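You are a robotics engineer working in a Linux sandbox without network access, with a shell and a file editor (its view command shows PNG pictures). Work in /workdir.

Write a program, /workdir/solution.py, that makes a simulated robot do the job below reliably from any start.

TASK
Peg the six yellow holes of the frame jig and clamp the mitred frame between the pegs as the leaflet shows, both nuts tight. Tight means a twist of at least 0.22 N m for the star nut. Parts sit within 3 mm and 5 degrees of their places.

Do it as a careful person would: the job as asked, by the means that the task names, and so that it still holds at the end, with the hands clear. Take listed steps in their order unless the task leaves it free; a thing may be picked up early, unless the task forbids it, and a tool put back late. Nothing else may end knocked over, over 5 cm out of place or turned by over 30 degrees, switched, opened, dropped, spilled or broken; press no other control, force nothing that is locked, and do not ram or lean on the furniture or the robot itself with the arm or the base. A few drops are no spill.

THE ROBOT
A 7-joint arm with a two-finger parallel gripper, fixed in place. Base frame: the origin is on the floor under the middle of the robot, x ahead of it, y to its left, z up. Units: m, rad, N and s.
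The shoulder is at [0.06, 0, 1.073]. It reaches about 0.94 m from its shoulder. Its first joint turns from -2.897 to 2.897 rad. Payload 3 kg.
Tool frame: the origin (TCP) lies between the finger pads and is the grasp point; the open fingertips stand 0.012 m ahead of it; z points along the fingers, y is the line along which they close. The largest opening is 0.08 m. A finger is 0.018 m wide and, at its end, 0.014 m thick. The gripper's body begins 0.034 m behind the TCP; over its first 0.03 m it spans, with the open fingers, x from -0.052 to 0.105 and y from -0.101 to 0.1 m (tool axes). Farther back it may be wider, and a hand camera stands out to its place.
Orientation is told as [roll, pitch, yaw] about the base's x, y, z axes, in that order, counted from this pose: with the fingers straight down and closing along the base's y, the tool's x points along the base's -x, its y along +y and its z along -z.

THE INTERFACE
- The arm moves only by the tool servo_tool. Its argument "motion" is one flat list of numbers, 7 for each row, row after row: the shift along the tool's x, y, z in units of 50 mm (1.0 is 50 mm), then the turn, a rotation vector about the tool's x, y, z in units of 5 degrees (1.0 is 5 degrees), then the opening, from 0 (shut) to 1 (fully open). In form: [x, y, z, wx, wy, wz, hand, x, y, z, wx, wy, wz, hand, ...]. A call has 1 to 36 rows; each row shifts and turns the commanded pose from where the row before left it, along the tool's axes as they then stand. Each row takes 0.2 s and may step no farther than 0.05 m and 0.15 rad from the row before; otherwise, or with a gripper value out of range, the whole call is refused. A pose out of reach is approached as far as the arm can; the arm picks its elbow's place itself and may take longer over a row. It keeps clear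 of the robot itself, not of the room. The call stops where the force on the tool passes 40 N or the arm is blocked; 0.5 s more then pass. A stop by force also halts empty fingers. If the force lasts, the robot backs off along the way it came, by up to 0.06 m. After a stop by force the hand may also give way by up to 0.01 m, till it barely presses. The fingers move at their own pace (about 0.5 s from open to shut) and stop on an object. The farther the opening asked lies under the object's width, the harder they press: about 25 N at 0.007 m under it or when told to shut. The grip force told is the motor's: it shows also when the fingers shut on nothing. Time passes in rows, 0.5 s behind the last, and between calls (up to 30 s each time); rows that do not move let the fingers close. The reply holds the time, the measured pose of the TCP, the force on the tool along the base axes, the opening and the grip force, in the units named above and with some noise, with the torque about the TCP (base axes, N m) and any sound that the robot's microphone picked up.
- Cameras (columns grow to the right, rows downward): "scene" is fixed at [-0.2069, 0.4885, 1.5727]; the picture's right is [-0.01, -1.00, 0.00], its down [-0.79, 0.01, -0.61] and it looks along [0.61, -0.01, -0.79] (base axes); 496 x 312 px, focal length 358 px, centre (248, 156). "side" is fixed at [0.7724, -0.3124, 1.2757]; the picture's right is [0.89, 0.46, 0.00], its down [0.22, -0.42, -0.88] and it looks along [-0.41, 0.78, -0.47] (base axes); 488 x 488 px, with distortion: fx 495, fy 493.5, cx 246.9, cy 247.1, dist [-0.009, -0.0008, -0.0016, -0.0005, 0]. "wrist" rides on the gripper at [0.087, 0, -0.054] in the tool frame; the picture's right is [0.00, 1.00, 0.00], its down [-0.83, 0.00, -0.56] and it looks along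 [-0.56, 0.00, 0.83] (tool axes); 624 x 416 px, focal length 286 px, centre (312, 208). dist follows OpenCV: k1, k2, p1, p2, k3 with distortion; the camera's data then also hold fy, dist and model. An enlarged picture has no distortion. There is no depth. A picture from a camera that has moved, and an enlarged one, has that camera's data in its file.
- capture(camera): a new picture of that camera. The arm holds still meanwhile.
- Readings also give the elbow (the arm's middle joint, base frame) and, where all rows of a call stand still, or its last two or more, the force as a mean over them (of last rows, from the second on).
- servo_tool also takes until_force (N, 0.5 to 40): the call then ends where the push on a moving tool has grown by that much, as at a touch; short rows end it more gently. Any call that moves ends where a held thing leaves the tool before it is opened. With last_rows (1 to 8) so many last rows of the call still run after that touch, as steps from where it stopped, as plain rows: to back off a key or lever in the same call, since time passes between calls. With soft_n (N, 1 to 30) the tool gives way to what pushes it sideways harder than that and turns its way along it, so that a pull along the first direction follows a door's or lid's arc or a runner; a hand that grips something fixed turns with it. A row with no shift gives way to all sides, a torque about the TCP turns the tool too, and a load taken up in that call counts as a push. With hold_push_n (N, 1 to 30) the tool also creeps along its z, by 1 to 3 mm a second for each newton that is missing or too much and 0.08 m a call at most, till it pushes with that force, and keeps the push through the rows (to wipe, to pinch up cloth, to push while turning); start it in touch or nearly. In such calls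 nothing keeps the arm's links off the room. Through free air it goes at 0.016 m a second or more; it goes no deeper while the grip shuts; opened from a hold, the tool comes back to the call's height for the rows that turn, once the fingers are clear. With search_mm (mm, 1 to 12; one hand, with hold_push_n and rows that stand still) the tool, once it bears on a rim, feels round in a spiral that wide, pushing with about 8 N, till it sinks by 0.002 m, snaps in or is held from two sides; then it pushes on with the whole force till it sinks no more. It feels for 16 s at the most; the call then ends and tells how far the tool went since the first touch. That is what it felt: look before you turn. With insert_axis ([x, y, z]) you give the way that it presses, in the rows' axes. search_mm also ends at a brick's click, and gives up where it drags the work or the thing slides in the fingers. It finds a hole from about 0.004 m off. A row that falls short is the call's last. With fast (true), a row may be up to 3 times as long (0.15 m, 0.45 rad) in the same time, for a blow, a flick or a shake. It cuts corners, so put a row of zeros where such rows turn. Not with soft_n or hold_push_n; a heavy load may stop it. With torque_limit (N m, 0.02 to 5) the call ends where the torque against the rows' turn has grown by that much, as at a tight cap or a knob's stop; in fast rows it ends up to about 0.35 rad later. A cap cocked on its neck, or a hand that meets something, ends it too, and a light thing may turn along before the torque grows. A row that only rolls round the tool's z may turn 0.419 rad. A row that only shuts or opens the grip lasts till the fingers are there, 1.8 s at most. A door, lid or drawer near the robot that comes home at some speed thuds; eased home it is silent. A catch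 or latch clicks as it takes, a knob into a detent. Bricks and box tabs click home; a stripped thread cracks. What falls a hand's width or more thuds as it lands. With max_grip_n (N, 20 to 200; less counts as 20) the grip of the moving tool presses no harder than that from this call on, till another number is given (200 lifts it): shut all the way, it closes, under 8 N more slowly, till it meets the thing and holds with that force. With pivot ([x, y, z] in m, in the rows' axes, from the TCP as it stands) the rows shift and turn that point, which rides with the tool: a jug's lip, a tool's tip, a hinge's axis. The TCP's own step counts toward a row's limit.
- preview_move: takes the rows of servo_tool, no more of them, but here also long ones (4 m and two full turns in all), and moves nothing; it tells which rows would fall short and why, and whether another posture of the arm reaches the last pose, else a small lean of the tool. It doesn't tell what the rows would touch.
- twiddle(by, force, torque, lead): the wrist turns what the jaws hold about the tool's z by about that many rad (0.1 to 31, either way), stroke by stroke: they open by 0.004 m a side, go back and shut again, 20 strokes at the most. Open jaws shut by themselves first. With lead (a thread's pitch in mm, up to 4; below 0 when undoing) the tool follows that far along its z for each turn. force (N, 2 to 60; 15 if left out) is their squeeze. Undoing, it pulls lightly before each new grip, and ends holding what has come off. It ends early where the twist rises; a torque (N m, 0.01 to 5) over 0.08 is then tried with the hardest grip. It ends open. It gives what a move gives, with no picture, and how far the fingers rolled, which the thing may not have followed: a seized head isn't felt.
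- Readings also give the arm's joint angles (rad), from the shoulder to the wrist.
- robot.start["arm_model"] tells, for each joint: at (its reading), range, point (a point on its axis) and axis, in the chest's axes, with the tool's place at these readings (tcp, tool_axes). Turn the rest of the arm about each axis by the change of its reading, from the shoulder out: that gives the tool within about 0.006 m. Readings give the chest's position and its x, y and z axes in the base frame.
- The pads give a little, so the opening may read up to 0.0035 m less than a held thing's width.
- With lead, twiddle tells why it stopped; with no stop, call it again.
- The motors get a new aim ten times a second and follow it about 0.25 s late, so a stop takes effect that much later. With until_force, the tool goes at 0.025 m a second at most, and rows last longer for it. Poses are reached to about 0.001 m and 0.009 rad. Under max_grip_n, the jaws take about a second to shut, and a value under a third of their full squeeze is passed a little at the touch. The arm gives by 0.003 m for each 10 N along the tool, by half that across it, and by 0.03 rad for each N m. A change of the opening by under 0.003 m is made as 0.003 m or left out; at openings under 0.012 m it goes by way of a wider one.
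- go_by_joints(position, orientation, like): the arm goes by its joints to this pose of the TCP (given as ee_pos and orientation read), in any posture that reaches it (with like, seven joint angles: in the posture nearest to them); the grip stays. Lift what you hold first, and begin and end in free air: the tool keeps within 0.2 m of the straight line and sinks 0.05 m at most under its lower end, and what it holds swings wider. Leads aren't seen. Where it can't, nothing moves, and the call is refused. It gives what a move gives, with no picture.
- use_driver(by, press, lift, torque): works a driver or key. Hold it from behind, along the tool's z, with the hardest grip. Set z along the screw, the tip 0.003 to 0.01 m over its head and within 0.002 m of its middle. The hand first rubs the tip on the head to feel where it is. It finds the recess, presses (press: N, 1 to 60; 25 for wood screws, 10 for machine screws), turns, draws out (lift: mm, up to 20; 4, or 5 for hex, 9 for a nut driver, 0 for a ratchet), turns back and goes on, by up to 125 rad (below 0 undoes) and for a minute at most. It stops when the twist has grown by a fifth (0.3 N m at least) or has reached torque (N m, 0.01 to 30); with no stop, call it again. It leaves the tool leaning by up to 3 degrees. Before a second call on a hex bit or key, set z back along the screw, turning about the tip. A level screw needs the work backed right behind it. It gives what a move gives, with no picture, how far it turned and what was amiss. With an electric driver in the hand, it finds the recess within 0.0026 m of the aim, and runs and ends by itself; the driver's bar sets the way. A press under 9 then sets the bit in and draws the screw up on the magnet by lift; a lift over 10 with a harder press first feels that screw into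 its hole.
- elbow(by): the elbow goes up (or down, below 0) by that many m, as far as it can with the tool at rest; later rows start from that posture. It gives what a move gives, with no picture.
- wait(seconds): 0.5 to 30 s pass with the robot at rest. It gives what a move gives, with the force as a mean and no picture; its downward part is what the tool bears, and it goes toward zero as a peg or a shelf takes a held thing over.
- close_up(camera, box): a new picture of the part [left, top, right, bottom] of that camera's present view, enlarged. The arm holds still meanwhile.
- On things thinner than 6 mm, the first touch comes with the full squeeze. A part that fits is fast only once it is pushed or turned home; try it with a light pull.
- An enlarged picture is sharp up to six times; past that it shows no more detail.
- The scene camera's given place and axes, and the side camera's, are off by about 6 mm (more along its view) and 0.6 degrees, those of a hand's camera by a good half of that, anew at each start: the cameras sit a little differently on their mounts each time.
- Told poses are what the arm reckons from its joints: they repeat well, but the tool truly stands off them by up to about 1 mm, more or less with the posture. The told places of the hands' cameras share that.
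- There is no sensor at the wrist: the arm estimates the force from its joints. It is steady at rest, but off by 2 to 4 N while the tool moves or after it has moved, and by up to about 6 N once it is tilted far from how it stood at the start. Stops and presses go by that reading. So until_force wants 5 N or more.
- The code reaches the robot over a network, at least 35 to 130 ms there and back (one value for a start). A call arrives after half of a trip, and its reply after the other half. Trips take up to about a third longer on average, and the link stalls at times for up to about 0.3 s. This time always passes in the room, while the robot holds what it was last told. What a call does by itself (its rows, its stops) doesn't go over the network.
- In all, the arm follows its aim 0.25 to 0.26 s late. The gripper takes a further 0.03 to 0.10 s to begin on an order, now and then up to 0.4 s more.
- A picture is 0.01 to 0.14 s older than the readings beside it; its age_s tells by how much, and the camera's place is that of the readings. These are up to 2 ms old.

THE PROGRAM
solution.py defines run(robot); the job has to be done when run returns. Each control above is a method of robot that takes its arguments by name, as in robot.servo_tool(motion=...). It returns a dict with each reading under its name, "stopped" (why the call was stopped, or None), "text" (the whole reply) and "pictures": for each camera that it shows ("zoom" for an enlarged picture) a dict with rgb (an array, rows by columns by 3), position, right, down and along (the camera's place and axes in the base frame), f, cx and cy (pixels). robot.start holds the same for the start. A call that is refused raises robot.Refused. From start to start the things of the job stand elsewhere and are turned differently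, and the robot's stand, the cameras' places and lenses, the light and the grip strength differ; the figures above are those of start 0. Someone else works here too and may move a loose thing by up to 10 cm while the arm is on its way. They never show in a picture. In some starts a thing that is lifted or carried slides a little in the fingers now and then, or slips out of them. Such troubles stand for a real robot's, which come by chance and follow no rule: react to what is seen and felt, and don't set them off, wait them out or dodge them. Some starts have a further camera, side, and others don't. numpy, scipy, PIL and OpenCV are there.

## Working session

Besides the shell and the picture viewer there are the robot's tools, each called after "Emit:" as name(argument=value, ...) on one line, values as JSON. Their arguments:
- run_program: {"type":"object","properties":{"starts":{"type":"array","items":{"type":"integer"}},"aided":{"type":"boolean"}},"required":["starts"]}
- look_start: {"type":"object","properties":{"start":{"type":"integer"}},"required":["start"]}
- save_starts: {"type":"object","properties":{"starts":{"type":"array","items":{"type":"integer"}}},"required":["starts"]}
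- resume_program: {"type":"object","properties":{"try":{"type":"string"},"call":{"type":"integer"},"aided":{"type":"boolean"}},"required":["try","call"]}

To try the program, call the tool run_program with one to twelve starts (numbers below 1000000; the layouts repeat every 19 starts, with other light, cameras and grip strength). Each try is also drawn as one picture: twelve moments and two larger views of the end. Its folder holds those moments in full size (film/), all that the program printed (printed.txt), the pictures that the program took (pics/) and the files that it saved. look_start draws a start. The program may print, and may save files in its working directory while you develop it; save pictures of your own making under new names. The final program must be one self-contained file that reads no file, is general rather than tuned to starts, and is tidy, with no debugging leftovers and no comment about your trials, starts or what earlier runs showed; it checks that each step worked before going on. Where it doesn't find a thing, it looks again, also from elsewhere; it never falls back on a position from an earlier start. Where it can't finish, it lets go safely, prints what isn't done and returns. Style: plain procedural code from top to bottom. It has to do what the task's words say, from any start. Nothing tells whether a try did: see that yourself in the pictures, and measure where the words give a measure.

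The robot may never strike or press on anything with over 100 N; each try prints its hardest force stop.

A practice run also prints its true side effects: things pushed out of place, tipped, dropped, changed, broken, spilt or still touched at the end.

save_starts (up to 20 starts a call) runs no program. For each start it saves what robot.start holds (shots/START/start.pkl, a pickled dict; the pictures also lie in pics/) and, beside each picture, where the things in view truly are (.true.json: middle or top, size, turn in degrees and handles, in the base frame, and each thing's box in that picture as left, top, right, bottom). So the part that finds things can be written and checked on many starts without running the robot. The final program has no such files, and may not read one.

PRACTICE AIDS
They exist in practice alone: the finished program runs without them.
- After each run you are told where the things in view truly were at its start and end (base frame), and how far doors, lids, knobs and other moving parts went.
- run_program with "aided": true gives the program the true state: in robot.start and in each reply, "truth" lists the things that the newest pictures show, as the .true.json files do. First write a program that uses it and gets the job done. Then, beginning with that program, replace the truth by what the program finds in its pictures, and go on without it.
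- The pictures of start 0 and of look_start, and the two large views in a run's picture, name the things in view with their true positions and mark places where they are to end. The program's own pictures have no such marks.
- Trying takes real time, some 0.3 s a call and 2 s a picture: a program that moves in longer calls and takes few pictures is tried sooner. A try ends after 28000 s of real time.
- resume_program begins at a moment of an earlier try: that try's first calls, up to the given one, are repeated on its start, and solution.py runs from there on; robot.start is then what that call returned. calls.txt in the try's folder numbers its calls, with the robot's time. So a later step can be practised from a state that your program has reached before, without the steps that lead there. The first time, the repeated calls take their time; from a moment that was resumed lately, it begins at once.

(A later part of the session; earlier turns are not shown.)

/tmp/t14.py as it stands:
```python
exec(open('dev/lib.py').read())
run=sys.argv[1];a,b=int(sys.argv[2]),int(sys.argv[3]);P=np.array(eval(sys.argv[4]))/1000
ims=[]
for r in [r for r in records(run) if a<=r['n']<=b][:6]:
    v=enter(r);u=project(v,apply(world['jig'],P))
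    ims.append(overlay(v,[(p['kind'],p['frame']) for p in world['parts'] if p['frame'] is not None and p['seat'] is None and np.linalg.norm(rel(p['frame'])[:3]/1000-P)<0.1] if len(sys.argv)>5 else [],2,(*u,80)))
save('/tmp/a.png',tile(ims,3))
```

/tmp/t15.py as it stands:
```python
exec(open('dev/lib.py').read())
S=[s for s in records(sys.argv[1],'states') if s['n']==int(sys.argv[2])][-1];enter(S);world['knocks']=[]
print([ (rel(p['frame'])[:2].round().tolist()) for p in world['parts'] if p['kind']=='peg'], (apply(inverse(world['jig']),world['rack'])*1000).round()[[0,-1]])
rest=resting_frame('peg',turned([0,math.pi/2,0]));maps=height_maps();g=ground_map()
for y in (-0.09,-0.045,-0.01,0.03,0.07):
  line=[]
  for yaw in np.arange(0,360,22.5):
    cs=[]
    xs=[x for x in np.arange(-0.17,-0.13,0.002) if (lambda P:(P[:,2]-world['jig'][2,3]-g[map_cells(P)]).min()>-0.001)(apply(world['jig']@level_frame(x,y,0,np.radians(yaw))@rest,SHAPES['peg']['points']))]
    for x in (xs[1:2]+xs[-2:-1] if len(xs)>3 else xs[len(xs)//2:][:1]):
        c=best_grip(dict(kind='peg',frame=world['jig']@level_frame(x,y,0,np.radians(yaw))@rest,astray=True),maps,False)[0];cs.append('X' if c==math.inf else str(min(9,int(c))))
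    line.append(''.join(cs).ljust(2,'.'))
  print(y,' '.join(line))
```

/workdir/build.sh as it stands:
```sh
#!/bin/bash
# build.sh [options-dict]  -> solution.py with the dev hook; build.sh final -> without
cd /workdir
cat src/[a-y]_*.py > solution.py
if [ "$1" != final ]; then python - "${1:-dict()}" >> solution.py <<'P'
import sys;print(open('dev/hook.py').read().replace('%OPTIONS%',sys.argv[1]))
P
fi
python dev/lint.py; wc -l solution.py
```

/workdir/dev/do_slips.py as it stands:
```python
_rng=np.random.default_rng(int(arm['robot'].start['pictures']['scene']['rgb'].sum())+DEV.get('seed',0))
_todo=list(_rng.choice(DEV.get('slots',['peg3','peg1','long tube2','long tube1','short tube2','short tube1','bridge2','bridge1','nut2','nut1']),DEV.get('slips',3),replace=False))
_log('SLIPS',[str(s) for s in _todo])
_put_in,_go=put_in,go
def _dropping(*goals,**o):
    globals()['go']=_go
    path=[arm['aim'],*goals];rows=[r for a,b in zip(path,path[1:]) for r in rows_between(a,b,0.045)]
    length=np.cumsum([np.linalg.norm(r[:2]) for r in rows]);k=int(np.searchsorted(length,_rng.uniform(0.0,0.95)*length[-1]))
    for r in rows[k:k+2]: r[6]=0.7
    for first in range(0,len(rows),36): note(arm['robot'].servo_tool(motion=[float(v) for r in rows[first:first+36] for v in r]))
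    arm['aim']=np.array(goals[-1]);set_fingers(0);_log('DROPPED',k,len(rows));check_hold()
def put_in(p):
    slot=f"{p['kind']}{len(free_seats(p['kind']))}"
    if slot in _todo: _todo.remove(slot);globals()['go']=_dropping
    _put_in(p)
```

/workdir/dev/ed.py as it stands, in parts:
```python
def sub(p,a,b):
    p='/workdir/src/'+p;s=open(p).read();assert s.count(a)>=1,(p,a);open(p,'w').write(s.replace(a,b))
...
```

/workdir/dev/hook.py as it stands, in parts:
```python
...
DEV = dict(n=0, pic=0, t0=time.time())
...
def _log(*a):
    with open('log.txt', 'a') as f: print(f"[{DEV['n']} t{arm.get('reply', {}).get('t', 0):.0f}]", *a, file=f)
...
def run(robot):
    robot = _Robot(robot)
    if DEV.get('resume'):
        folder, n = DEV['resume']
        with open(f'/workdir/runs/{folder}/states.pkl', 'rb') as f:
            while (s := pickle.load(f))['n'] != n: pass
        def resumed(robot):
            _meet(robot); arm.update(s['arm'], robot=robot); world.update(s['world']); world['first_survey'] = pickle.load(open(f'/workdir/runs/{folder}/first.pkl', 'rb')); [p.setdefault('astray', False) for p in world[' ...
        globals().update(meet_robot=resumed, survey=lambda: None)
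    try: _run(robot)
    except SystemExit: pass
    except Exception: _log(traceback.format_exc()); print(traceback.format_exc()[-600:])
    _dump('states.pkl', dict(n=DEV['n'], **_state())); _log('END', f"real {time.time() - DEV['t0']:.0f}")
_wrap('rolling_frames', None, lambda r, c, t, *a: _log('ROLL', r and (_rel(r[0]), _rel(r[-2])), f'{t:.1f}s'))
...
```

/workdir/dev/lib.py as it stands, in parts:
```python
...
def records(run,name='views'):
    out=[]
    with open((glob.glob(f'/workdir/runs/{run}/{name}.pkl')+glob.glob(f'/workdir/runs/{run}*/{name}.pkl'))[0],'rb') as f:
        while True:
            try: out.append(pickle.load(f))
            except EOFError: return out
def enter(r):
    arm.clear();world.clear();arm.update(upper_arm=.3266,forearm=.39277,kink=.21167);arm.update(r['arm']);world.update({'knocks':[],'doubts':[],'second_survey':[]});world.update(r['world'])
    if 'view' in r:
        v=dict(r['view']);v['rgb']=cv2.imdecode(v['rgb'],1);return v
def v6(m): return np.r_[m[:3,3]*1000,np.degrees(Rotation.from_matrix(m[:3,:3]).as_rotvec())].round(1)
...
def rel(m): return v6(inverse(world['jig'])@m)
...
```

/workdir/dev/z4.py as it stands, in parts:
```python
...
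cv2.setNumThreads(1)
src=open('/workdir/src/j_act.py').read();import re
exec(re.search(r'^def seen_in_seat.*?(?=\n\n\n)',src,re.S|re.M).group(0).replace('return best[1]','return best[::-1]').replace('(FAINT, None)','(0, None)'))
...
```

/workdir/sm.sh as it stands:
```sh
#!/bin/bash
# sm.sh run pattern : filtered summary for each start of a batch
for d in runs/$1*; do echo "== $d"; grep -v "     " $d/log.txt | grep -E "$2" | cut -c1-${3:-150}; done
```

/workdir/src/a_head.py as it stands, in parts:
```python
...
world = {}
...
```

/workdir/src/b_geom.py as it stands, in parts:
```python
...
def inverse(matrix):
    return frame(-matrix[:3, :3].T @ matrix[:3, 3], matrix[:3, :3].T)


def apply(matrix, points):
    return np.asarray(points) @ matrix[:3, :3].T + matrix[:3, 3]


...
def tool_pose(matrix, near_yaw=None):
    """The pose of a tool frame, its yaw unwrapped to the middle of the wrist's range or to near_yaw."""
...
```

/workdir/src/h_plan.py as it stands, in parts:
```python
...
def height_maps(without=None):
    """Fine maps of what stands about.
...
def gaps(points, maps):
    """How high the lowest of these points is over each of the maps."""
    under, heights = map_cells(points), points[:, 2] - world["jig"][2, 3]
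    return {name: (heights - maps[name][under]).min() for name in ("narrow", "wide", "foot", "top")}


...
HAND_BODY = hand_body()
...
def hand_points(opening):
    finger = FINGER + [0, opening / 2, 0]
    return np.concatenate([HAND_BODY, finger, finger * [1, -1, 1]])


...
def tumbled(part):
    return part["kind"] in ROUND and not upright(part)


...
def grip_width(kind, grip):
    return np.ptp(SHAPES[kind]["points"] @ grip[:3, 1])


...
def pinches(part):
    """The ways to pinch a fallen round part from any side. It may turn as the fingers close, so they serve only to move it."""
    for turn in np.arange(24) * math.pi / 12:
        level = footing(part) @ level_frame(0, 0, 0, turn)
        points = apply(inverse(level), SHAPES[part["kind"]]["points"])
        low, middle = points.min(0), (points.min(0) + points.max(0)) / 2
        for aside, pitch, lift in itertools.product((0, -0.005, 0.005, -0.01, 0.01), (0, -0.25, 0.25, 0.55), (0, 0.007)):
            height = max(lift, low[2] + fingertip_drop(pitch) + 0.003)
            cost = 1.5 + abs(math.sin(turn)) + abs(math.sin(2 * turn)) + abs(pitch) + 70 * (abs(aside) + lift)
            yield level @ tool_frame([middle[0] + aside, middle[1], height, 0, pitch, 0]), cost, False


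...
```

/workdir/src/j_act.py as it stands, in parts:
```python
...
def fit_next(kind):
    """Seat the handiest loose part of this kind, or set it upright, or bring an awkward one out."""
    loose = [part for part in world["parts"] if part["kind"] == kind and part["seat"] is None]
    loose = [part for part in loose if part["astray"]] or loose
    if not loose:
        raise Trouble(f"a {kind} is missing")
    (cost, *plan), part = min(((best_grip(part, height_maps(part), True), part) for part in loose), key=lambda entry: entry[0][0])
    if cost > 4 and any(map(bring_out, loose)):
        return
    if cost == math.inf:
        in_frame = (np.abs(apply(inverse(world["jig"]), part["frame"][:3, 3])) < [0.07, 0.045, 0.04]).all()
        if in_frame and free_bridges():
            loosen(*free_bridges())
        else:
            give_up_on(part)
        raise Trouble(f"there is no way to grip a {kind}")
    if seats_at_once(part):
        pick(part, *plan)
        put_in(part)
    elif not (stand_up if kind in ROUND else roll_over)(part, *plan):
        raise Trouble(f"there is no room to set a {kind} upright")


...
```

```bash
cd /workdir; sed -i 's/(0, -0.25, 0.25, 0.55), (0, 0.007))/(0, -0.25, 0.25, 0.55), (0, 0.009))/' src/h_plan.py; python /tmp/t15.py 055_start63 33; python /tmp/t15.py 055_start65 $(./sm.sh 055_start65 "NEXT" | sed -n 5p | sed 's/\[\([0-9]*\).*/\1/')
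```

```text
[[-50.0, 75.0], [-194.0, -140.0], [-195.0, 52.0], [-194.0, -44.0], [-195.0, -92.0], [-194.0, 100.0]] [[-215.  124.  -40.]
 [-175. -164.  -16.]]
-0.09 .. .. 3. 43 33 33 33 .. .. .. 3. 43 33 32 33 ..
-0.045 .. .. 3. 44 33 54 3. .. .. .. 3. 54 33 44 3. ..
-0.01 .. .. .. .. 3. 44 .. .. .. .. .. .. 3. 4. 4. ..
0.03 .. .. 3. 54 33 .. .. .. .. .. 4. 54 33 .. .. ..
0.07 .. .. 3. 44 33 44 3. .. .. .. 3. 44 33 44 3. ..
[[-194.0, -140.0], [-195.0, -44.0], [-195.0, -92.0], [-50.0, 75.0], [-195.0, 100.0], [-162.0, 11.0]] [[-175. -164.  -40.]
 [-215.  124.  -16.]]
-0.09 2. .. 3. 43 33 43 34 .. 2. .. 3. 43 33 43 33 ..
-0.045 3. .. X. XX XX X5 X. .. 3. .. X. XX XX XX X. ..
-0.01 .. .. .. .. .. .. .. .. .. .. .. .. .. .. .. ..
0.03 .. .. .. .. .. .. .. .. .. .. .. .. .. .. .. ..
0.07 2. .. 4. X4 XX 5X 5. .. 3. .. 5. X5 XX X5 X. ..
```

```bash
cd /workdir; cat > /tmp/e5.py <<'E'
exec(open('dev/ed.py').read())
sub('j_act.py','''loose = [part for part in loose if part["astray"]] or loose''','''loose = [part for part in loose if part["astray"] or tumbled(part)] or loose''')
sub('../dev/hook.py',"_log('END', f\"real {time.time() - DEV['t0']:.0f}\")","_log('END', f\"real {time.time() - DEV['t0']:.0f}\", 'MB', __import__('resource').getrusage(0).ru_maxrss // 1024)")
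E
python /tmp/e5.py; cp -r src /tmp/src_055; ./build.sh "dict(do=open('/workdir/dev/do_slips.py').read(),slips=3,patience=9,slots=['long tube2','long tube1','short tube2','short tube1','bridge2','bridge1','nut2','nut1'])"
```

```text
2193 solution.py
```

Emit:
run_program(starts=[68,69,70,71,72,73])

```text
start 68: the program ran to its end; ended at 1040 s after 430 calls; force stops 0; side effects: none; picture: runs/056_start68/film.png
truly, at the start (base frame, m): locating peg middle [0.226, 0.488, 0.772], turned -45.0 degrees; locating peg middle [0.26, 0.522, 0.772], turned -45.0 degrees; locating peg middle [0.294, 0.556, 0.772], turned -45.0 degrees; locating peg middle [0.328, 0.59, 0.772], turned -45.0 degrees; locating peg middle [0.362, 0.624, 0.772], turned -45.0 degrees; locating peg middle [0.396, 0.658, 0.772], turned -45.0 degrees; long mitred tube middle [0.552, 0.577, 0.75], turned -52.0 degrees; long mitred tube middle [0.345, 0.749, 0.75], turned 69.0 degrees; short mitred tube middle [0.269, 0.384, 0.75], turned 152.0 degrees; short mitred tube middle [0.144, 0.56, 0.75], turned 178.0 degrees; clamp bridge middle [0.744, 0.363, 0.748], turned -179.0 degrees; clamp bridge middle [0.418, 0.295, 0.748], turned -128.0 degrees; star nut middle [0.672, 0.454, 0.751], turned -37.0 degrees; star nut middle [0.606, 0.345, 0.751], turned -29.0 degrees; grill rod middle [0.124, 0.654, 0.76], turned 45.0 degrees
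truly, at the end (base frame, m): locating peg middle [0.552, 0.467, 0.788], turned -45.0 degrees; locating peg middle [0.41, 0.538, 0.788], turned -56.0 degrees; locating peg middle [0.516, 0.361, 0.788], turned -45.0 degrees; locating peg middle [0.445, 0.361, 0.788], turned -45.0 degrees; locating peg middle [0.481, 0.538, 0.788], turned -45.0 degrees; locating peg middle [0.375, 0.431, 0.788], turned -45.0 degrees; long mitred tube middle [0.426, 0.412, 0.79], turned -45.0 degrees; long mitred tube middle [0.5, 0.487, 0.79], turned 135.0 degrees; short mitred tube middle [0.409, 0.503, 0.79], turned -134.0 degrees; short mitred tube middle [0.517, 0.395, 0.79], turned 46.0 degrees; clamp bridge middle [0.435, 0.477, 0.808], turned 135.0 degrees; clamp bridge middle [0.491, 0.421, 0.808], turned -45.0 degrees; star nut middle [0.491, 0.421, 0.827], turned -93.0 degrees; star nut middle [0.435, 0.477, 0.827], turned -87.0 degrees; leaflet middle [0.657, 0.751, 0.873], turned -42.0 degrees; pointed upright middle [0.659, 0.15, 0.752], turned -45.0 degrees
truly, parts that move: left fixture clamp lever turns from 0 (shut) to 98 (open) degrees: 98 at the start, 98 to 98 on the way, 98 at the end; left fixture clamp plunger slides from -1 (shut) to 14 (open) mm: 12.1 at the start, 12.1 to 12.1 on the way, 12.1 at the end
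Trying again: the long tube slipped out of the fingers.
Trying again: the short tube slipped out of the fingers.
Trying again: the nut slipped out of the fingers.
The frame is clamped in the jig and both nuts are tight.

start 69: the program ran to its end; ended at 1935 s after 915 calls; force stops 0; side effects: layup nut0 on the floor; picture: runs/056_start69/film.png
truly, at the start (base frame, m): locating peg middle [0.191, 0.523, 0.772], turned -45.0 degrees; locating peg middle [0.225, 0.557, 0.772], turned -45.0 degrees; locating peg middle [0.259, 0.591, 0.772], turned -45.0 degrees; locating peg middle [0.293, 0.625, 0.772], turned -45.0 degrees; locating peg middle [0.327, 0.659, 0.772], turned -45.0 degrees; locating peg middle [0.361, 0.693, 0.772], turned -45.0 degrees; long mitred tube middle [0.273, 0.775, 0.75], turned -103.0 degrees; long mitred tube middle [0.428, 0.704, 0.75], turned -52.0 degrees; short mitred tube middle [0.136, 0.616, 0.75], turned 46.0 degrees; short mitred tube middle [0.095, 0.645, 0.75], turned 43.0 degrees; clamp bridge middle [0.563, 0.287, 0.748], turned 37.0 degrees; clamp bridge middle [0.349, 0.297, 0.748], turned -154.0 degrees; star nut middle [0.625, 0.445, 0.751], turned -50.0 degrees; star nut middle [0.629, 0.348, 0.751], turned 152.0 degrees; grill rod middle [0.088, 0.689, 0.76], turned 45.0 degrees
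truly, at the end (base frame, m): locating peg middle [0.41, 0.396, 0.788], turned -45.0 degrees; locating peg middle [0.375, 0.573, 0.788], turned -36.0 degrees; locating peg middle [0.446, 0.573, 0.788], turned -45.0 degrees; locating peg middle [0.339, 0.466, 0.788], turned -45.0 degrees; locating peg middle [0.516, 0.502, 0.788], turned -60.0 degrees; locating peg middle [0.481, 0.396, 0.788], turned -43.0 degrees; long mitred tube middle [0.464, 0.522, 0.79], turned 135.0 degrees; long mitred tube middle [0.391, 0.446, 0.79], turned -45.0 degrees; short mitred tube middle [0.482, 0.431, 0.79], turned 46.0 degrees; short mitred tube middle [0.372, 0.537, 0.79], turned -135.0 degrees; clamp bridge middle [0.456, 0.457, 0.808], turned 135.0 degrees; clamp bridge middle [0.399, 0.513, 0.808], turned 135.0 degrees; star nut middle [-1.101, 1.407, 0.017], turned 32.0 degrees; star nut middle [0.4, 0.513, 0.827], turned 87.0 degrees; leaflet middle [0.709, 0.691, 0.873], turned -41.0 degrees; pointed upright middle [0.624, 0.186, 0.752], turned -45.0 degrees
truly, parts that move: left fixture clamp lever turns from 0 (shut) to 98 (open) degrees: 98 at the start, 98 to 98 on the way, 98 at the end; left fixture clamp plunger slides from -1 (shut) to 14 (open) mm: 12.1 at the start, 12.1 to 12.1 on the way, 12.1 at the end
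Trying again: the long tube is not where it was.
Trying again: the long tube slipped out of the fingers.
Trying again: the bridge slipped out of the fingers.
Trying again: the nut slipped out of the fingers.
Trying again: a nut is missing.
Trying again: a nut is missing.
Trying again: a nut is missing.
Trying again: a nut is missing.
Not done: 1 of 2 nuts are seen in place.

start 70: the program ran to its end; ended at 1616 s after 820 calls; force stops 1, the hardest at 40 N; side effects: layup tube2 on the floor; picture: runs/056_start70/film.png
truly, at the start (base frame, m): locating peg middle [0.191, 0.453, 0.772], turned -45.0 degrees; locating peg middle [0.225, 0.486, 0.772], turned -45.0 degrees; locating peg middle [0.259, 0.52, 0.772], turned -45.0 degrees; locating peg middle [0.293, 0.554, 0.772], turned -45.0 degrees; locating peg middle [0.327, 0.588, 0.772], turned -45.0 degrees; locating peg middle [0.361, 0.622, 0.772], turned -45.0 degrees; long mitred tube middle [0.344, 0.697, 0.75], turned 42.0 degrees; long mitred tube middle [0.294, 0.748, 0.75], turned 42.0 degrees; short mitred tube middle [0.185, 0.577, 0.75], turned 64.0 degrees; short mitred tube middle [0.095, 0.572, 0.75], turned 42.0 degrees; clamp bridge middle [0.561, 0.205, 0.748], turned -147.0 degrees; clamp bridge middle [0.676, 0.386, 0.748], turned -152.0 degrees; star nut middle [0.598, 0.305, 0.751], turned -72.0 degrees; star nut middle [0.643, 0.231, 0.751], turned -39.0 degrees; grill rod middle [0.088, 0.619, 0.76], turned 45.0 degrees; grill rod middle [0.06, 0.647, 0.76], turned 45.0 degrees
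truly, at the end (base frame, m): locating peg middle [0.339, 0.396, 0.788], turned -46.0 degrees; locating peg middle [0.516, 0.431, 0.788], turned -45.0 degrees; locating peg middle [0.481, 0.325, 0.788], turned -45.0 degrees; locating peg middle [0.41, 0.325, 0.788], turned -34.0 degrees; locating peg middle [0.375, 0.502, 0.788], turned -45.0 degrees; locating peg middle [0.446, 0.502, 0.788], turned -45.0 degrees; long mitred tube middle [0.464, 0.452, 0.79], turned -45.0 degrees; long mitred tube middle [0.391, 0.377, 0.79], turned -45.0 degrees; short mitred tube middle [-0.136, 0.48, 0.01], turned -163.0 degrees; short mitred tube middle [0.482, 0.359, 0.79], turned 45.0 degrees; clamp bridge middle [0.561, 0.205, 0.748], turned -147.0 degrees; clamp bridge middle [0.676, 0.386, 0.748], turned -152.0 degrees; star nut middle [0.598, 0.305, 0.751], turned -72.0 degrees; star nut middle [0.643, 0.231, 0.751], turned -39.0 degrees; leaflet middle [0.606, 0.744, 0.873], turned -44.0 degrees; pointed upright middle [0.624, 0.115, 0.752], turned -45.0 degrees
truly, parts that move: left fixture clamp lever turns from 0 (shut) to 98 (open) degrees: 98 at the start, 98 to 98 on the way, 98 at the end; left fixture clamp plunger slides from -1 (shut) to 14 (open) mm: 12.1 at the start, 12.1 to 12.1 on the way, 12.1 at the end
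Trying again: the long tube slipped out of the fingers.
Trying again: the short tube slipped out of the fingers.
Trying again: the long tube is not in its place.
Trying again: the short tube slipped out of the fingers.
Trying again: a short tube is missing.
Trying again: a short tube is missing.
Trying again: a short tube is missing.
Not done: 1 of 2 short tubes are seen in place; 0 of 2 bridges are seen in place; 0 of 2 nuts are seen in place.

start 71: the program ran to its end; ended at 1680 s after 765 calls; force stops 0; side effects: none; picture: runs/056_start71/film.png
truly, at the start (base frame, m): locating peg middle [0.405, 0.085, 0.772], turned -90.0 degrees; locating peg middle [0.453, 0.085, 0.772], turned -90.0 degrees; locating peg middle [0.501, 0.085, 0.772], turned -90.0 degrees; locating peg middle [0.549, 0.085, 0.772], turned -90.0 degrees; locating peg middle [0.597, 0.085, 0.772], turned -90.0 degrees; locating peg middle [0.645, 0.085, 0.772], turned -90.0 degrees; long mitred tube middle [0.635, 0.133, 0.75], turned 0.0 degrees; long mitred tube middle [0.597, 0.184, 0.75], turned -4.0 degrees; short mitred tube middle [0.403, -0.003, 0.75], turned -126.0 degrees; short mitred tube middle [0.445, 0.178, 0.75], turned -88.0 degrees; clamp bridge middle [0.455, -0.338, 0.748], turned -10.0 degrees; clamp bridge middle [0.685, -0.288, 0.748], turned 18.0 degrees; star nut middle [0.513, -0.302, 0.751], turned -81.0 degrees; star nut middle [0.603, -0.35, 0.751], turned -112.0 degrees; grill rod middle [0.45, 0.275, 0.76], turned 0.0 degrees; grill rod middle [0.45, 0.315, 0.76], turned 0.0 degrees
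truly, at the end (base frame, m): locating peg middle [0.52, -0.21, 0.788], turned -90.0 degrees; locating peg middle [0.57, -0.01, 0.788], turned -90.0 degrees; locating peg middle [0.47, -0.16, 0.788], turned -88.0 degrees; locating peg middle [0.62, -0.16, 0.788], turned -90.0 degrees; locating peg middle [0.47, -0.06, 0.788], turned -91.0 degrees; locating peg middle [0.62, -0.06, 0.788], turned -90.0 degrees; long mitred tube middle [0.598, -0.11, 0.79], turned 90.0 degrees; long mitred tube middle [0.493, -0.11, 0.79], turned -90.0 degrees; short mitred tube middle [0.545, -0.032, 0.79], turned 180.0 degrees; short mitred tube middle [0.545, -0.187, 0.79], turned 0.0 degrees; clamp bridge middle [0.545, -0.15, 0.808], turned -90.0 degrees; clamp bridge middle [0.371, -0.109, 0.748], turned 0.0 degrees; star nut middle [0.516, -0.122, 0.799], turned 123.0 degrees; star nut middle [0.545, -0.15, 0.827], turned -134.0 degrees; leaflet middle [0.878, -0.028, 0.873], turned -88.0 degrees; pointed upright middle [0.473, -0.46, 0.752], turned -90.0 degrees
truly, parts that move: left fixture clamp lever turns from 0 (shut) to 98 (open) degrees: 98 at the start, 98 to 98 on the way, 98 at the end; left fixture clamp plunger slides from -1 (shut) to 14 (open) mm: 12.1 at the start, 12.1 to 12.1 on the way, 12.1 at the end
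Trying again: the short tube slipped out of the fingers.
Trying again: the bridge slipped out of the fingers.
Trying again: the nut slipped out of the fingers.
Trying again: the nut slipped out of the fingers.
Trying again: there is no way to grip a nut.
Trying again: there is no way to take up a nut that has gone astray.
Trying again: there is no way to take up a nut that has gone astray.
Trying again: there is no way to take up a nut that has gone astray.
Trying again: there is no way to take up a nut that has gone astray.
Trying again: there is no way to take up a nut that has gone astray.
Not done: 1 of 2 bridges are seen in place; 1 of 2 nuts are seen in place.

start 72: the program ran to its end; ended at 1306 s after 665 calls; force stops 0; side effects: none; picture: runs/056_start72/film.png
truly, at the start (base frame, m): locating peg middle [0.156, 0.417, 0.772], turned -45.0 degrees; locating peg middle [0.19, 0.451, 0.772], turned -45.0 degrees; locating peg middle [0.223, 0.485, 0.772], turned -45.0 degrees; locating peg middle [0.257, 0.519, 0.772], turned -45.0 degrees; locating peg middle [0.291, 0.553, 0.772], turned -45.0 degrees; locating peg middle [0.325, 0.587, 0.772], turned -45.0 degrees; long mitred tube middle [0.243, 0.574, 0.75], turned 48.0 degrees; long mitred tube middle [0.183, 0.654, 0.75], turned -126.0 degrees; short mitred tube middle [0.267, 0.322, 0.75], turned -34.0 degrees; short mitred tube middle [0.369, 0.699, 0.75], turned 157.0 degrees; clamp bridge middle [0.393, 0.151, 0.748], turned 45.0 degrees; clamp bridge middle [0.724, 0.234, 0.748], turned -137.0 degrees; star nut middle [0.474, 0.214, 0.751], turned -139.0 degrees; star nut middle [0.572, 0.242, 0.751], turned -171.0 degrees; grill rod middle [0.053, 0.583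, 0.76], turned 45.0 degrees
truly, at the end (base frame, m): locating peg middle [0.481, 0.396, 0.788], turned -45.0 degrees; locating peg middle [0.375, 0.29, 0.788], turned -45.0 degrees; locating peg middle [0.41, 0.467, 0.788], turned -45.0 degrees; locating peg middle [0.339, 0.467, 0.788], turned -44.0 degrees; locating peg middle [0.181, 0.116, 0.058], turned 121.0 degrees; locating peg middle [0.304, 0.36, 0.788], turned -44.0 degrees; long mitred tube middle [0.243, 0.574, 0.75], turned 48.0 degrees; long mitred tube middle [0.183, 0.654, 0.75], turned -126.0 degrees; short mitred tube middle [0.265, 0.323, 0.75], turned -34.0 degrees; short mitred tube middle [0.369, 0.699, 0.75], turned 157.0 degrees; clamp bridge middle [0.393, 0.151, 0.748], turned 45.0 degrees; clamp bridge middle [0.724, 0.234, 0.748], turned -137.0 degrees; star nut middle [0.474, 0.214, 0.751], turned -139.0 degrees; star nut middle [0.572, 0.242, 0.751], turned -171.0 degrees; leaflet middle [0.634, 0.528, 0.873], turned -44.0 degrees
truly, parts that move: left fixture clamp lever turns from 0 (shut) to 98 (open) degrees: 98 at the start, 98 to 98 on the way, 98 at the end; left fixture clamp plunger slides from -1 (shut) to 14 (open) mm: 12.1 at the start, 12.1 to 12.1 on the way, 12.1 at the end
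Trying again: the peg slipped out of the fingers.
Trying again: the peg slipped out of the fingers.
Trying again: a peg is missing.
Trying again: a peg is missing.
Trying again: a peg is missing.
Trying again: a peg is missing.
Not done: 5 of 6 pegs are seen in place; 0 of 2 long tubes are seen in place; 0 of 2 short tubes are seen in place; 0 of 2 bridges are seen in place; 0 of 2 nuts are seen in place.

start 73: the program ran to its end; ended at 1032 s after 446 calls; force stops 1, the hardest at 40 N; side effects: none; picture: runs/056_start73/film.png
truly, at the start (base frame, m): locating peg middle [0.156, 0.488, 0.772], turned -45.0 degrees; locating peg middle [0.19, 0.522, 0.772], turned -45.0 degrees; locating peg middle [0.223, 0.556, 0.772], turned -45.0 degrees; locating peg middle [0.257, 0.59, 0.772], turned -45.0 degrees; locating peg middle [0.291, 0.624, 0.772], turned -45.0 degrees; locating peg middle [0.325, 0.658, 0.772], turned -45.0 degrees; long mitred tube middle [0.269, 0.67, 0.75], turned 48.0 degrees; long mitred tube middle [0.23, 0.767, 0.75], turned -133.0 degrees; short mitred tube middle [0.126, 0.54, 0.75], turned 48.0 degrees; short mitred tube middle [0.125, 0.635, 0.75], turned -154.0 degrees; clamp bridge middle [0.302, 0.314, 0.748], turned -117.0 degrees; clamp bridge middle [0.454, 0.207, 0.748], turned -96.0 degrees; star nut middle [0.566, 0.312, 0.751], turned -46.0 degrees; star nut middle [0.654, 0.382, 0.751], turned -124.0 degrees; pointed upright middle [0.589, 0.15, 0.752], turned -45.0 degrees; left fixture clamp lever middle [0.676, 0.024, 0.892], turned to 98.0 degrees (shut 0.0, open 98.0)
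truly, at the end (base frame, m): locating peg middle [0.446, 0.361, 0.788], turned -44.0 degrees; locating peg middle [0.375, 0.361, 0.788], turned -45.0 degrees; locating peg middle [0.41, 0.538, 0.788], turned -45.0 degrees; locating peg middle [0.481, 0.467, 0.788], turned -45.0 degrees; locating peg middle [0.304, 0.431, 0.788], turned -32.0 degrees; locating peg middle [0.339, 0.538, 0.788], turned -45.0 degrees; long mitred tube middle [0.356, 0.412, 0.79], turned -45.0 degrees; long mitred tube middle [0.429, 0.486, 0.79], turned 135.0 degrees; short mitred tube middle [0.447, 0.395, 0.79], turned -135.0 degrees; short mitred tube middle [0.337, 0.504, 0.79], turned -135.0 degrees; clamp bridge middle [0.364, 0.477, 0.808], turned -45.0 degrees; clamp bridge middle [0.42, 0.421, 0.808], turned -45.0 degrees; star nut middle [0.364, 0.477, 0.827], turned -93.0 degrees; star nut middle [0.421, 0.421, 0.827], turned -152.0 degrees; leaflet middle [0.55, 0.697, 0.873], turned -41.0 degrees
truly, parts that move: left fixture clamp lever turns from 0 (shut) to 98 (open) degrees: 98 at the start, 98 to 98 on the way, 98 at the end; left fixture clamp plunger slides from -1 (shut) to 14 (open) mm: 12.1 at the start, 12.1 to 12.1 on the way, 12.1 at the end
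Trying again: the short tube slipped out of the fingers.
Trying again: the bridge is not where it was.
Trying again: the bridge slipped out of the fingers.
Trying again: the bridge slipped out of the fingers.
The frame is clamped in the jig and both nuts are tight.
```

```bash
cd /workdir; ./sm.sh 056_start72 "TROUBLE|FALLEN|PLACE|SPOT|PICK|PUT|FOUND|DROPPED|END" 130 | head -16; grep -n "TROUBLE" runs/056_start72/log.txt | head -2
```

```text
== runs/056_start72
[40 t53] FOUND peg (-194.8 -140 -8.4 0 0 0) 1.0 
[40 t53] PICK peg (-194.8 -44 -8.3 0 0 0) grip (0 0 13 0 0 -135) 0.041
[53 t72] PICK peg (-194.9 100 -8.4 0 0 0) grip (0 0 13 0 0 -135) 0.041
[60 t82] TROUBLE the peg slipped out of the fingers
[67 t93] FOUND peg (-194.3 99.8 -7.9 0 0 0) 1.0 
[67 t93] PICK peg (-194.8 4.1 -8.2 0 0 0) grip (0 0 13 0 0 60) 0.041
[80 t109] PICK peg (-194.3 99.8 -7.9 0 0 0) grip (0 0 13 0 0 60) 0.041
[93 t125] PICK peg (-194.8 -92 -8.1 0 0 0) grip (0 0 13 0 0 60) 0.041
[106 t142] PICK peg (-195 -140.3 -8.4 0 0 0) grip (0 0 13 0 0 60) 0.041
[119 t159] PICK peg (-194.8 52 -8.1 0 0 0) grip (0 0 13 0 0 60) 0.041
[128 t172] TROUBLE the peg slipped out of the fingers
[154 t207] PLACE [100. -72. -10.]
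[164 t233] FALLEN peg 5 0.38 (130.9 -161.4 -22.1 -106.3 4.3 138.6) 0.26  6s
[164 t233] PLACE [-50.  26. -10.]
[174 t264] FALLEN peg 5 0.29 (58.3 -80.8 9.9 -110.8 35.9 103.4) -0.07  5s
50:[60 t82] TROUBLE the peg slipped out of the fingers
132:[128 t172] TROUBLE the peg slipped out of the fingers
```

```bash
cd /workdir; ./sm.sh 056_start70 "TROUBLE|FALLEN|PLACE|SPOT|PICK.*tube|PUT|FOUND|DROPPED|ROLL|END" 130 | head -24; ./sm.sh 056_start69 "TROUBLE|PICK nut|DROPPED|END" 130 | sed -n 6,10p;
```

```text
== runs/056_start70
[99 t132] PICK long tube (-259.6 141.6 -30.3 0 0 87.1) grip (0 0 7 0 0 0) 0.036000000000000004
[107 t146] DROPPED 11 18
[107 t146] TROUBLE the long tube slipped out of the fingers
[135 t185] PLACE [-84. -12. -10.]
[145 t210] FALLEN long tube 5 0.93 (-78.3 -2.9 9.3 83.4 40 39.6) 0.0  13s
[145 t210] SPOT (-50 -150 -30 90 0 0) 0.2s
[145 t210] PICK long tube (-78.3 -2.9 9.3 83.4 40 39.6) grip (-44 7 0 -89.5 -11.2 11.2) 0.036000000000000004
[152 t235] PUT long tube (-50 -150 -30 90 0 0)
[158 t246] PICK long tube (-331.5 142.3 -30.4 0 0 86.5) grip (-8 0 7 0 0 0) 0.036000000000000004
[190 t296] FOUND long tube (-49.2 -188.2 -30.2 90 0.4 0.4) 0.0 
[190 t296] ROLL ('(-288 -193 -30 76.6 -56.5 -56.5)', '(-288 -193 -27.4 132.4 -97.6 -15.8)') 0.9s
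[190 t296] PICK long tube (-49.2 -188.2 -30.2 90 0.4 0.4) grip (44 7 0 0 127.3 127.3) 0.03600000000000002
[207 t332] PICK long tube (-292.6 -194.5 -30.4 0 0 106.9) grip (0 0 7 0 0 0) 0.036000000000000004
[230 t364] PICK short tube (-287.3 -55.6 -30.4 0 0 108.6) grip (24 0 9 0 0 0) 0.036000000000000004
[238 t379] DROPPED 9 15
[238 t379] TROUBLE the short tube slipped out of the fingers
[245 t387] FOUND short tube (-156.6 -78 -30.2 65.6 74.7 74.7) 0.0 
[257 t407] TROUBLE the long tube is not in its place
[263 t417] SPOT (0 -150 -30 0 0 0) 0.2s
[263 t417] PICK long tube (-0.2 -49.6 9.2 0 0 -1.6) grip (0 0 7 0 0 0) 0.036000000000000004
[270 t427] PUT long tube (0 -150 -30 0 0 0)
[282 t445] PICK long tube (0 -150 -30 0 0 0) grip (0 0 7 0 0 0) 0.03
[303 t474] PICK short tube (-347.9 -123 -30.6 0 0 87.1) grip (20 0 9 0 6.9 0) 0.025
[281 t474] TROUBLE the bridge slipped out of the fingers
[326 t543] PICK nut (238.8 45.6 -29 0 0 48.7) grip (0 0 5 0 0 0) 0.047009856485934975
[341 t728] PICK nut (166.8 111.4 -28.8 0 0 25.8) grip (0 0 5 0 0 180) 0.047009856485934975
[350 t744] DROPPED 3 6
[350 t744] TROUBLE the nut slipped out of the fingers
```

```bash
cd /workdir; sed -n 124,132p runs/056_start72/log.txt | cut -c1-260; ./sm.sh 056_start70 "TROUBLE|PLACE|SPOT|PICK.*tube|PUT|FOUND|DROPPED|ROLL|END" 130 | sed -n 24,32p; grep -B12 -m1 "^\[3[0-9][0-9].*TROUBLE" runs/056_start70/log.txt | cut -c1-200 | tail -8; python - <<'E'
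exec(open('/workdir/dev/lib.py').read())
for r in ('056_start72','056_start70'):
    enter(records(r,'states')[0]);print(v6(world['jig']))
E
```

```text
[121 t161]     servo 9  [0.2899, 0.5533, 0.8357] [0.0, 0.002, 0.262] F [0.5, -1.0, 0.1] T [0.25, -0.11, -0.1] o 0.0406 J [1.29, 0.5, -0.11, 2.03, 0.09, 0.61, 0.85]  
[122 t163] CONFIRM peg 1 True (-0.1 -0.2 0 0 0 0) 0.88 [0.98 0.82]
[123 t163]     servo 1  [0.2902, 0.5536, 0.826] [0.002, 0.002, 0.262] F [0.7, -1.3, -0.3] T [0.12, -0.14, -0.18] o 0.0406 J [1.28, 0.52, -0.1, 2.03, 0.1, 0.59, 0.85]  
[124 t164]     servo 10 {'until_force': 8} [0.2905, 0.554, 0.7855] [0.002, 0.002, 0.262] F [0.0, 0.1, -1.8] T [0.08, -0.17, 0.0] o 0.0406 J [1.27, 0.61, -0.09, 2.01, 0.11, 0.52, 0.84]  
[125 t167]     servo 1  [0.2906, 0.5539, 0.7856] [0.0, 0.002, 0.262] F [0.4, -0.2, -1.1] T [0.04, -0.17, -0.03] o 0.0246 J [1.27, 0.61, -0.09, 2.01, 0.11, 0.52, 0.84]  
[126 t168]     servo 3  [0.2905, 0.5533, 0.8346] [0.0, 0.002, 0.262] F [-0.3, -1.6, -2.8] T [0.18, -0.07, -0.09] o 0.0246 J [1.28, 0.51, -0.1, 2.03, 0.09, 0.61, 0.85]  
[127 t169]     servo 14  [0.4449, 0.2908, 0.9111] [0.004, 0.002, 0.262] F [-0.6, -0.4, -1.3] T [-0.11, -0.29, -0.15] o 0.0 J [0.93, 0.07, -0.28, 2.45, 0.04, 0.62, 0.35] {'stopped': 'stopped in row 11: the held thing left the tool; the commanded pose is now the
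[128 t172]     servo 2  [0.4449, 0.2909, 0.9112] [0.002, 0.002, 0.262] F [-0.8, -1.2, -1.2] T [-0.02, -0.32, -0.1] o 0.0 J [0.93, 0.07, -0.28, 2.45, 0.04, 0.62, 0.36] {'heard': 'thud'} 
[128 t172] TROUBLE the peg slipped out of the fingers
[335 t529] FOUND short tube (-139.6 -133.8 -30.2 65.4 75 75) 0.0 
[335 t529] ROLL ('(-260.6 -200.6 -30 60.3 81.7 81.7)', '(-260.6 -200.6 -27.4 12.7 17.2 106.1)') 2.0s
[335 t529] PICK short tube (-139.6 -133.8 -30.2 65.4 75 75) grip (-36 9 0 -90 0 0) 0.036000000000000004
[352 t561] PICK short tube (-263 -201.5 -30.3 0 0 108.8) grip (20 0 9 0 6.9 0) 0.036000000000000004
[360 t576] DROPPED 5 28
[360 t576] TROUBLE the short tube slipped out of the fingers
[387 t615] PLACE [-234.  102.  -10.]
[397 t638] PLACE [ 96.  16. -10.]
[407 t672] PLACE [-326. -156.  -10.]
[355 t564]     servo 1  [0.1084, 0.476, 0.7989] [0.0, 0.12, 1.115] F [0.0, -0.5, -0.8] T [0.26, 0.07, 0.23] o 0.0359 J [1.42, 0.37, 0.04, 2.38, 0.05, 0.51, 0.3]  
[356 t564]     servo 10 {'until_force': 8} [0.1087, 0.4761, 0.7591] [0.0, 0.12, 1.115] F [1.2, -0.4, -0.6] T [0.17, 0.06, 0.19] o 0.0359 J [1.44, 0.48, 0.02, 2.35, 0.08, 0.43, 0.28]  
[357 t567]     servo 1  [0.1087, 0.476, 0.759] [0.0, 0.122, 1.115] F [1.0, -0.7, -0.6] T [0.15, 0.05, 0.21] o 0.0195 J [1.44, 0.48, 0.02, 2.35, 0.08, 0.43, 0.28]  
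[358 t568]     servo 3  [0.108, 0.4755, 0.8079] [0.0, 0.12, 1.115] F [1.4, 0.2, -0.6] T [0.07, 0.21, 0.15] o 0.0195 J [1.44, 0.35, 0.02, 2.38, 0.06, 0.53, 0.29]  
[359 t569]     servo 28  [0.3585, 0.4544, 0.8506] [0.005, 0.122, -2.354] F [0.8, -0.7, 0.9] T [0.03, -0.04, 0.08] o 0.0 J [0.82, 0.33, 0.16, 2.33, -0.21, 0.38, -2.77] {'heard': 'thud, thud'} 
[360 t575]     servo 1  [0.3585, 0.4542, 0.8505] [0.005, 0.121, -2.354] F [0.8, -0.7, 1.0] T [0.04, -0.04, 0.08] o 0.0 J [0.82, 0.33, 0.16, 2.33, -0.21, 0.38, -2.77]  
[360 t576] DROPPED 5 28
[360 t576] TROUBLE the short tube slipped out of the fingers
[391.8 378.9 780.7   0.    0.  -45. ]
[427.4 414.1 780.6   0.    0.  -44.9]
```

```bash
cd /workdir; ./sm.sh 056_start71 "TROUBLE|FALLEN|SPOT|PICK (nut|bridge)|PUT|FOUND|DROPPED|END" 130 | awk '/PICK nut/{f=1} f' | head -22; for s in 68 69 70 71 72 73; do tail -1 runs/056_start$s/log.txt; done
```

```text
[347 t556] PICK nut (191.8 -31.5 -28.5 0 0 38.7) grip (0 0 5 0 0 0) 0.047009856485934975
[355 t568] DROPPED 3 9
[355 t568] TROUBLE the nut slipped out of the fingers
[361 t576] FOUND nut (159.4 -21.9 -28.9 0 0 38.4) 1.0 
[367 t587] PICK nut (240.5 57.6 -28.5 0 0 6.7) grip (0 0 5 0 0 0) 0.047009856485934975
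[383 t757] SPOT (200 -25 -29 0 0 45) 0.2s
[383 t757] PICK nut (159.4 -21.9 -28.9 0 0 38.4) grip (0 0 5.9 7.5 13 -59.7) 0.047009856485934975
[397 t778] PUT nut (200 -25 -29 0 0 45)
[403 t785] PICK nut (200 -25 -29 0 0 45) grip (0 0 5 0 0 0) 0.047009856485934975
[411 t797] DROPPED 7 10
[411 t797] TROUBLE the nut slipped out of the fingers
[447 t857] FALLEN nut 5 0.65 (12.6 -30.2 20.1 93.5 91.4 -47.5) -0.55  5s
[457 t888] FALLEN nut 5 0.71 (12.2 -29.2 19.6 108.5 78.7 -38.7) -0.63  5s
[467 t919] FALLEN nut 5 0.74 (12.1 -28.8 19.8 107.1 80.8 -39.8) -0.62  5s
[477 t951] FALLEN nut 5 0.74 (12.2 -29.3 19.2 104.4 83.8 -39.4) -0.62  6s
[483 t976] TROUBLE there is no way to grip a nut
[489 t985] SPOT (0 -175 -32 0 0 0) 0.2s
[489 t985] PICK bridge (-40.4 -0.4 28.4 0.1 0.2 90) grip (0 0 7 0 0 0) 0.038
[496 t996] PUT bridge (0 -175 -32 0 0 0)
[502 t1007] TROUBLE there is no way to take up a nut that has gone astray
[540 t1071] FALLEN nut 5 0.65 (12.3 -30.1 20.5 91.3 96.4 -50.4) -0.56  5s
[550 t1101] FALLEN nut 5 0.7 (12.4 -29.1 19 108 79.6 -38.4) -0.63  6s
[430 t1040] END real 1054 MB 421
[915 t1934] END real 2051 MB 423
[820 t1616] END real 1731 MB 425
[765 t1680] END real 1791 MB 418
[665 t1306] END real 1541 MB 418
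[446 t1032] END real 1068 MB 414
```

```bash
cd /workdir; python /tmp/t14.py 056_start71 468 483 "[12,-29,20]" o; cp /tmp/a.png /tmp/b.png; cat > /tmp/t16.py <<'E'
exec(open('dev/lib.py').read())
S=[s for s in records(sys.argv[1],'states') if s['n']==int(sys.argv[2])][-1];enter(S)
for part in [p for p in world['parts'] if p['kind']==sys.argv[3] and p['seat'] is None]:
    maps=height_maps(part);print(rel(part['frame']),(inverse(world['jig'])@part['frame'])[:3,2].round(2))
    rows=[]
    for grip,cost,serves in pinches(part):
        tool=part['frame']@grip;w=grip_width(part['kind'],grip)
        P=apply(tool,hand_points(w+0.005));n=len(HAND_BODY)
        rows.append((round(gaps(P[n:],maps)['narrow'],4),round(gaps(P[:n],maps)['narrow'],4),round(w,3),rel(tool)[:3].tolist(),tool_pose(tool)[3:].round(2).tolist()))
    for r in sorted(rows,key=lambda r:-min(r[:2]))[:5]: print(r)
E
python /tmp/t16.py 056_start71 502 nut
```

```text
[ 12.1 -28.8  19.8 107.1  80.8 -39.8] [-0.01 -0.78 -0.62]
(np.float64(-0.0034), np.float64(0.0047), np.float64(0.033), [7.1, -30.3, 28.8], [0.0, -0.0, -1.59])
(np.float64(-0.0034), np.float64(0.0047), np.float64(0.033), [2.1, -30.2, 28.8], [0.0, -0.0, -1.59])
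(np.float64(-0.0034), np.float64(0.0106), np.float64(0.033), [7.0, -31.7, 28.8], [0.0, -0.0, -1.33])
(np.float64(-0.0034), np.float64(0.0142), np.float64(0.033), [2.2, -32.9, 28.8], [0.0, -0.0, -1.33])
(np.float64(-0.0034), np.float64(0.0132), np.float64(0.034), [3.3, -36.1, 28.8], [-0.0, -0.0, -1.06])
```

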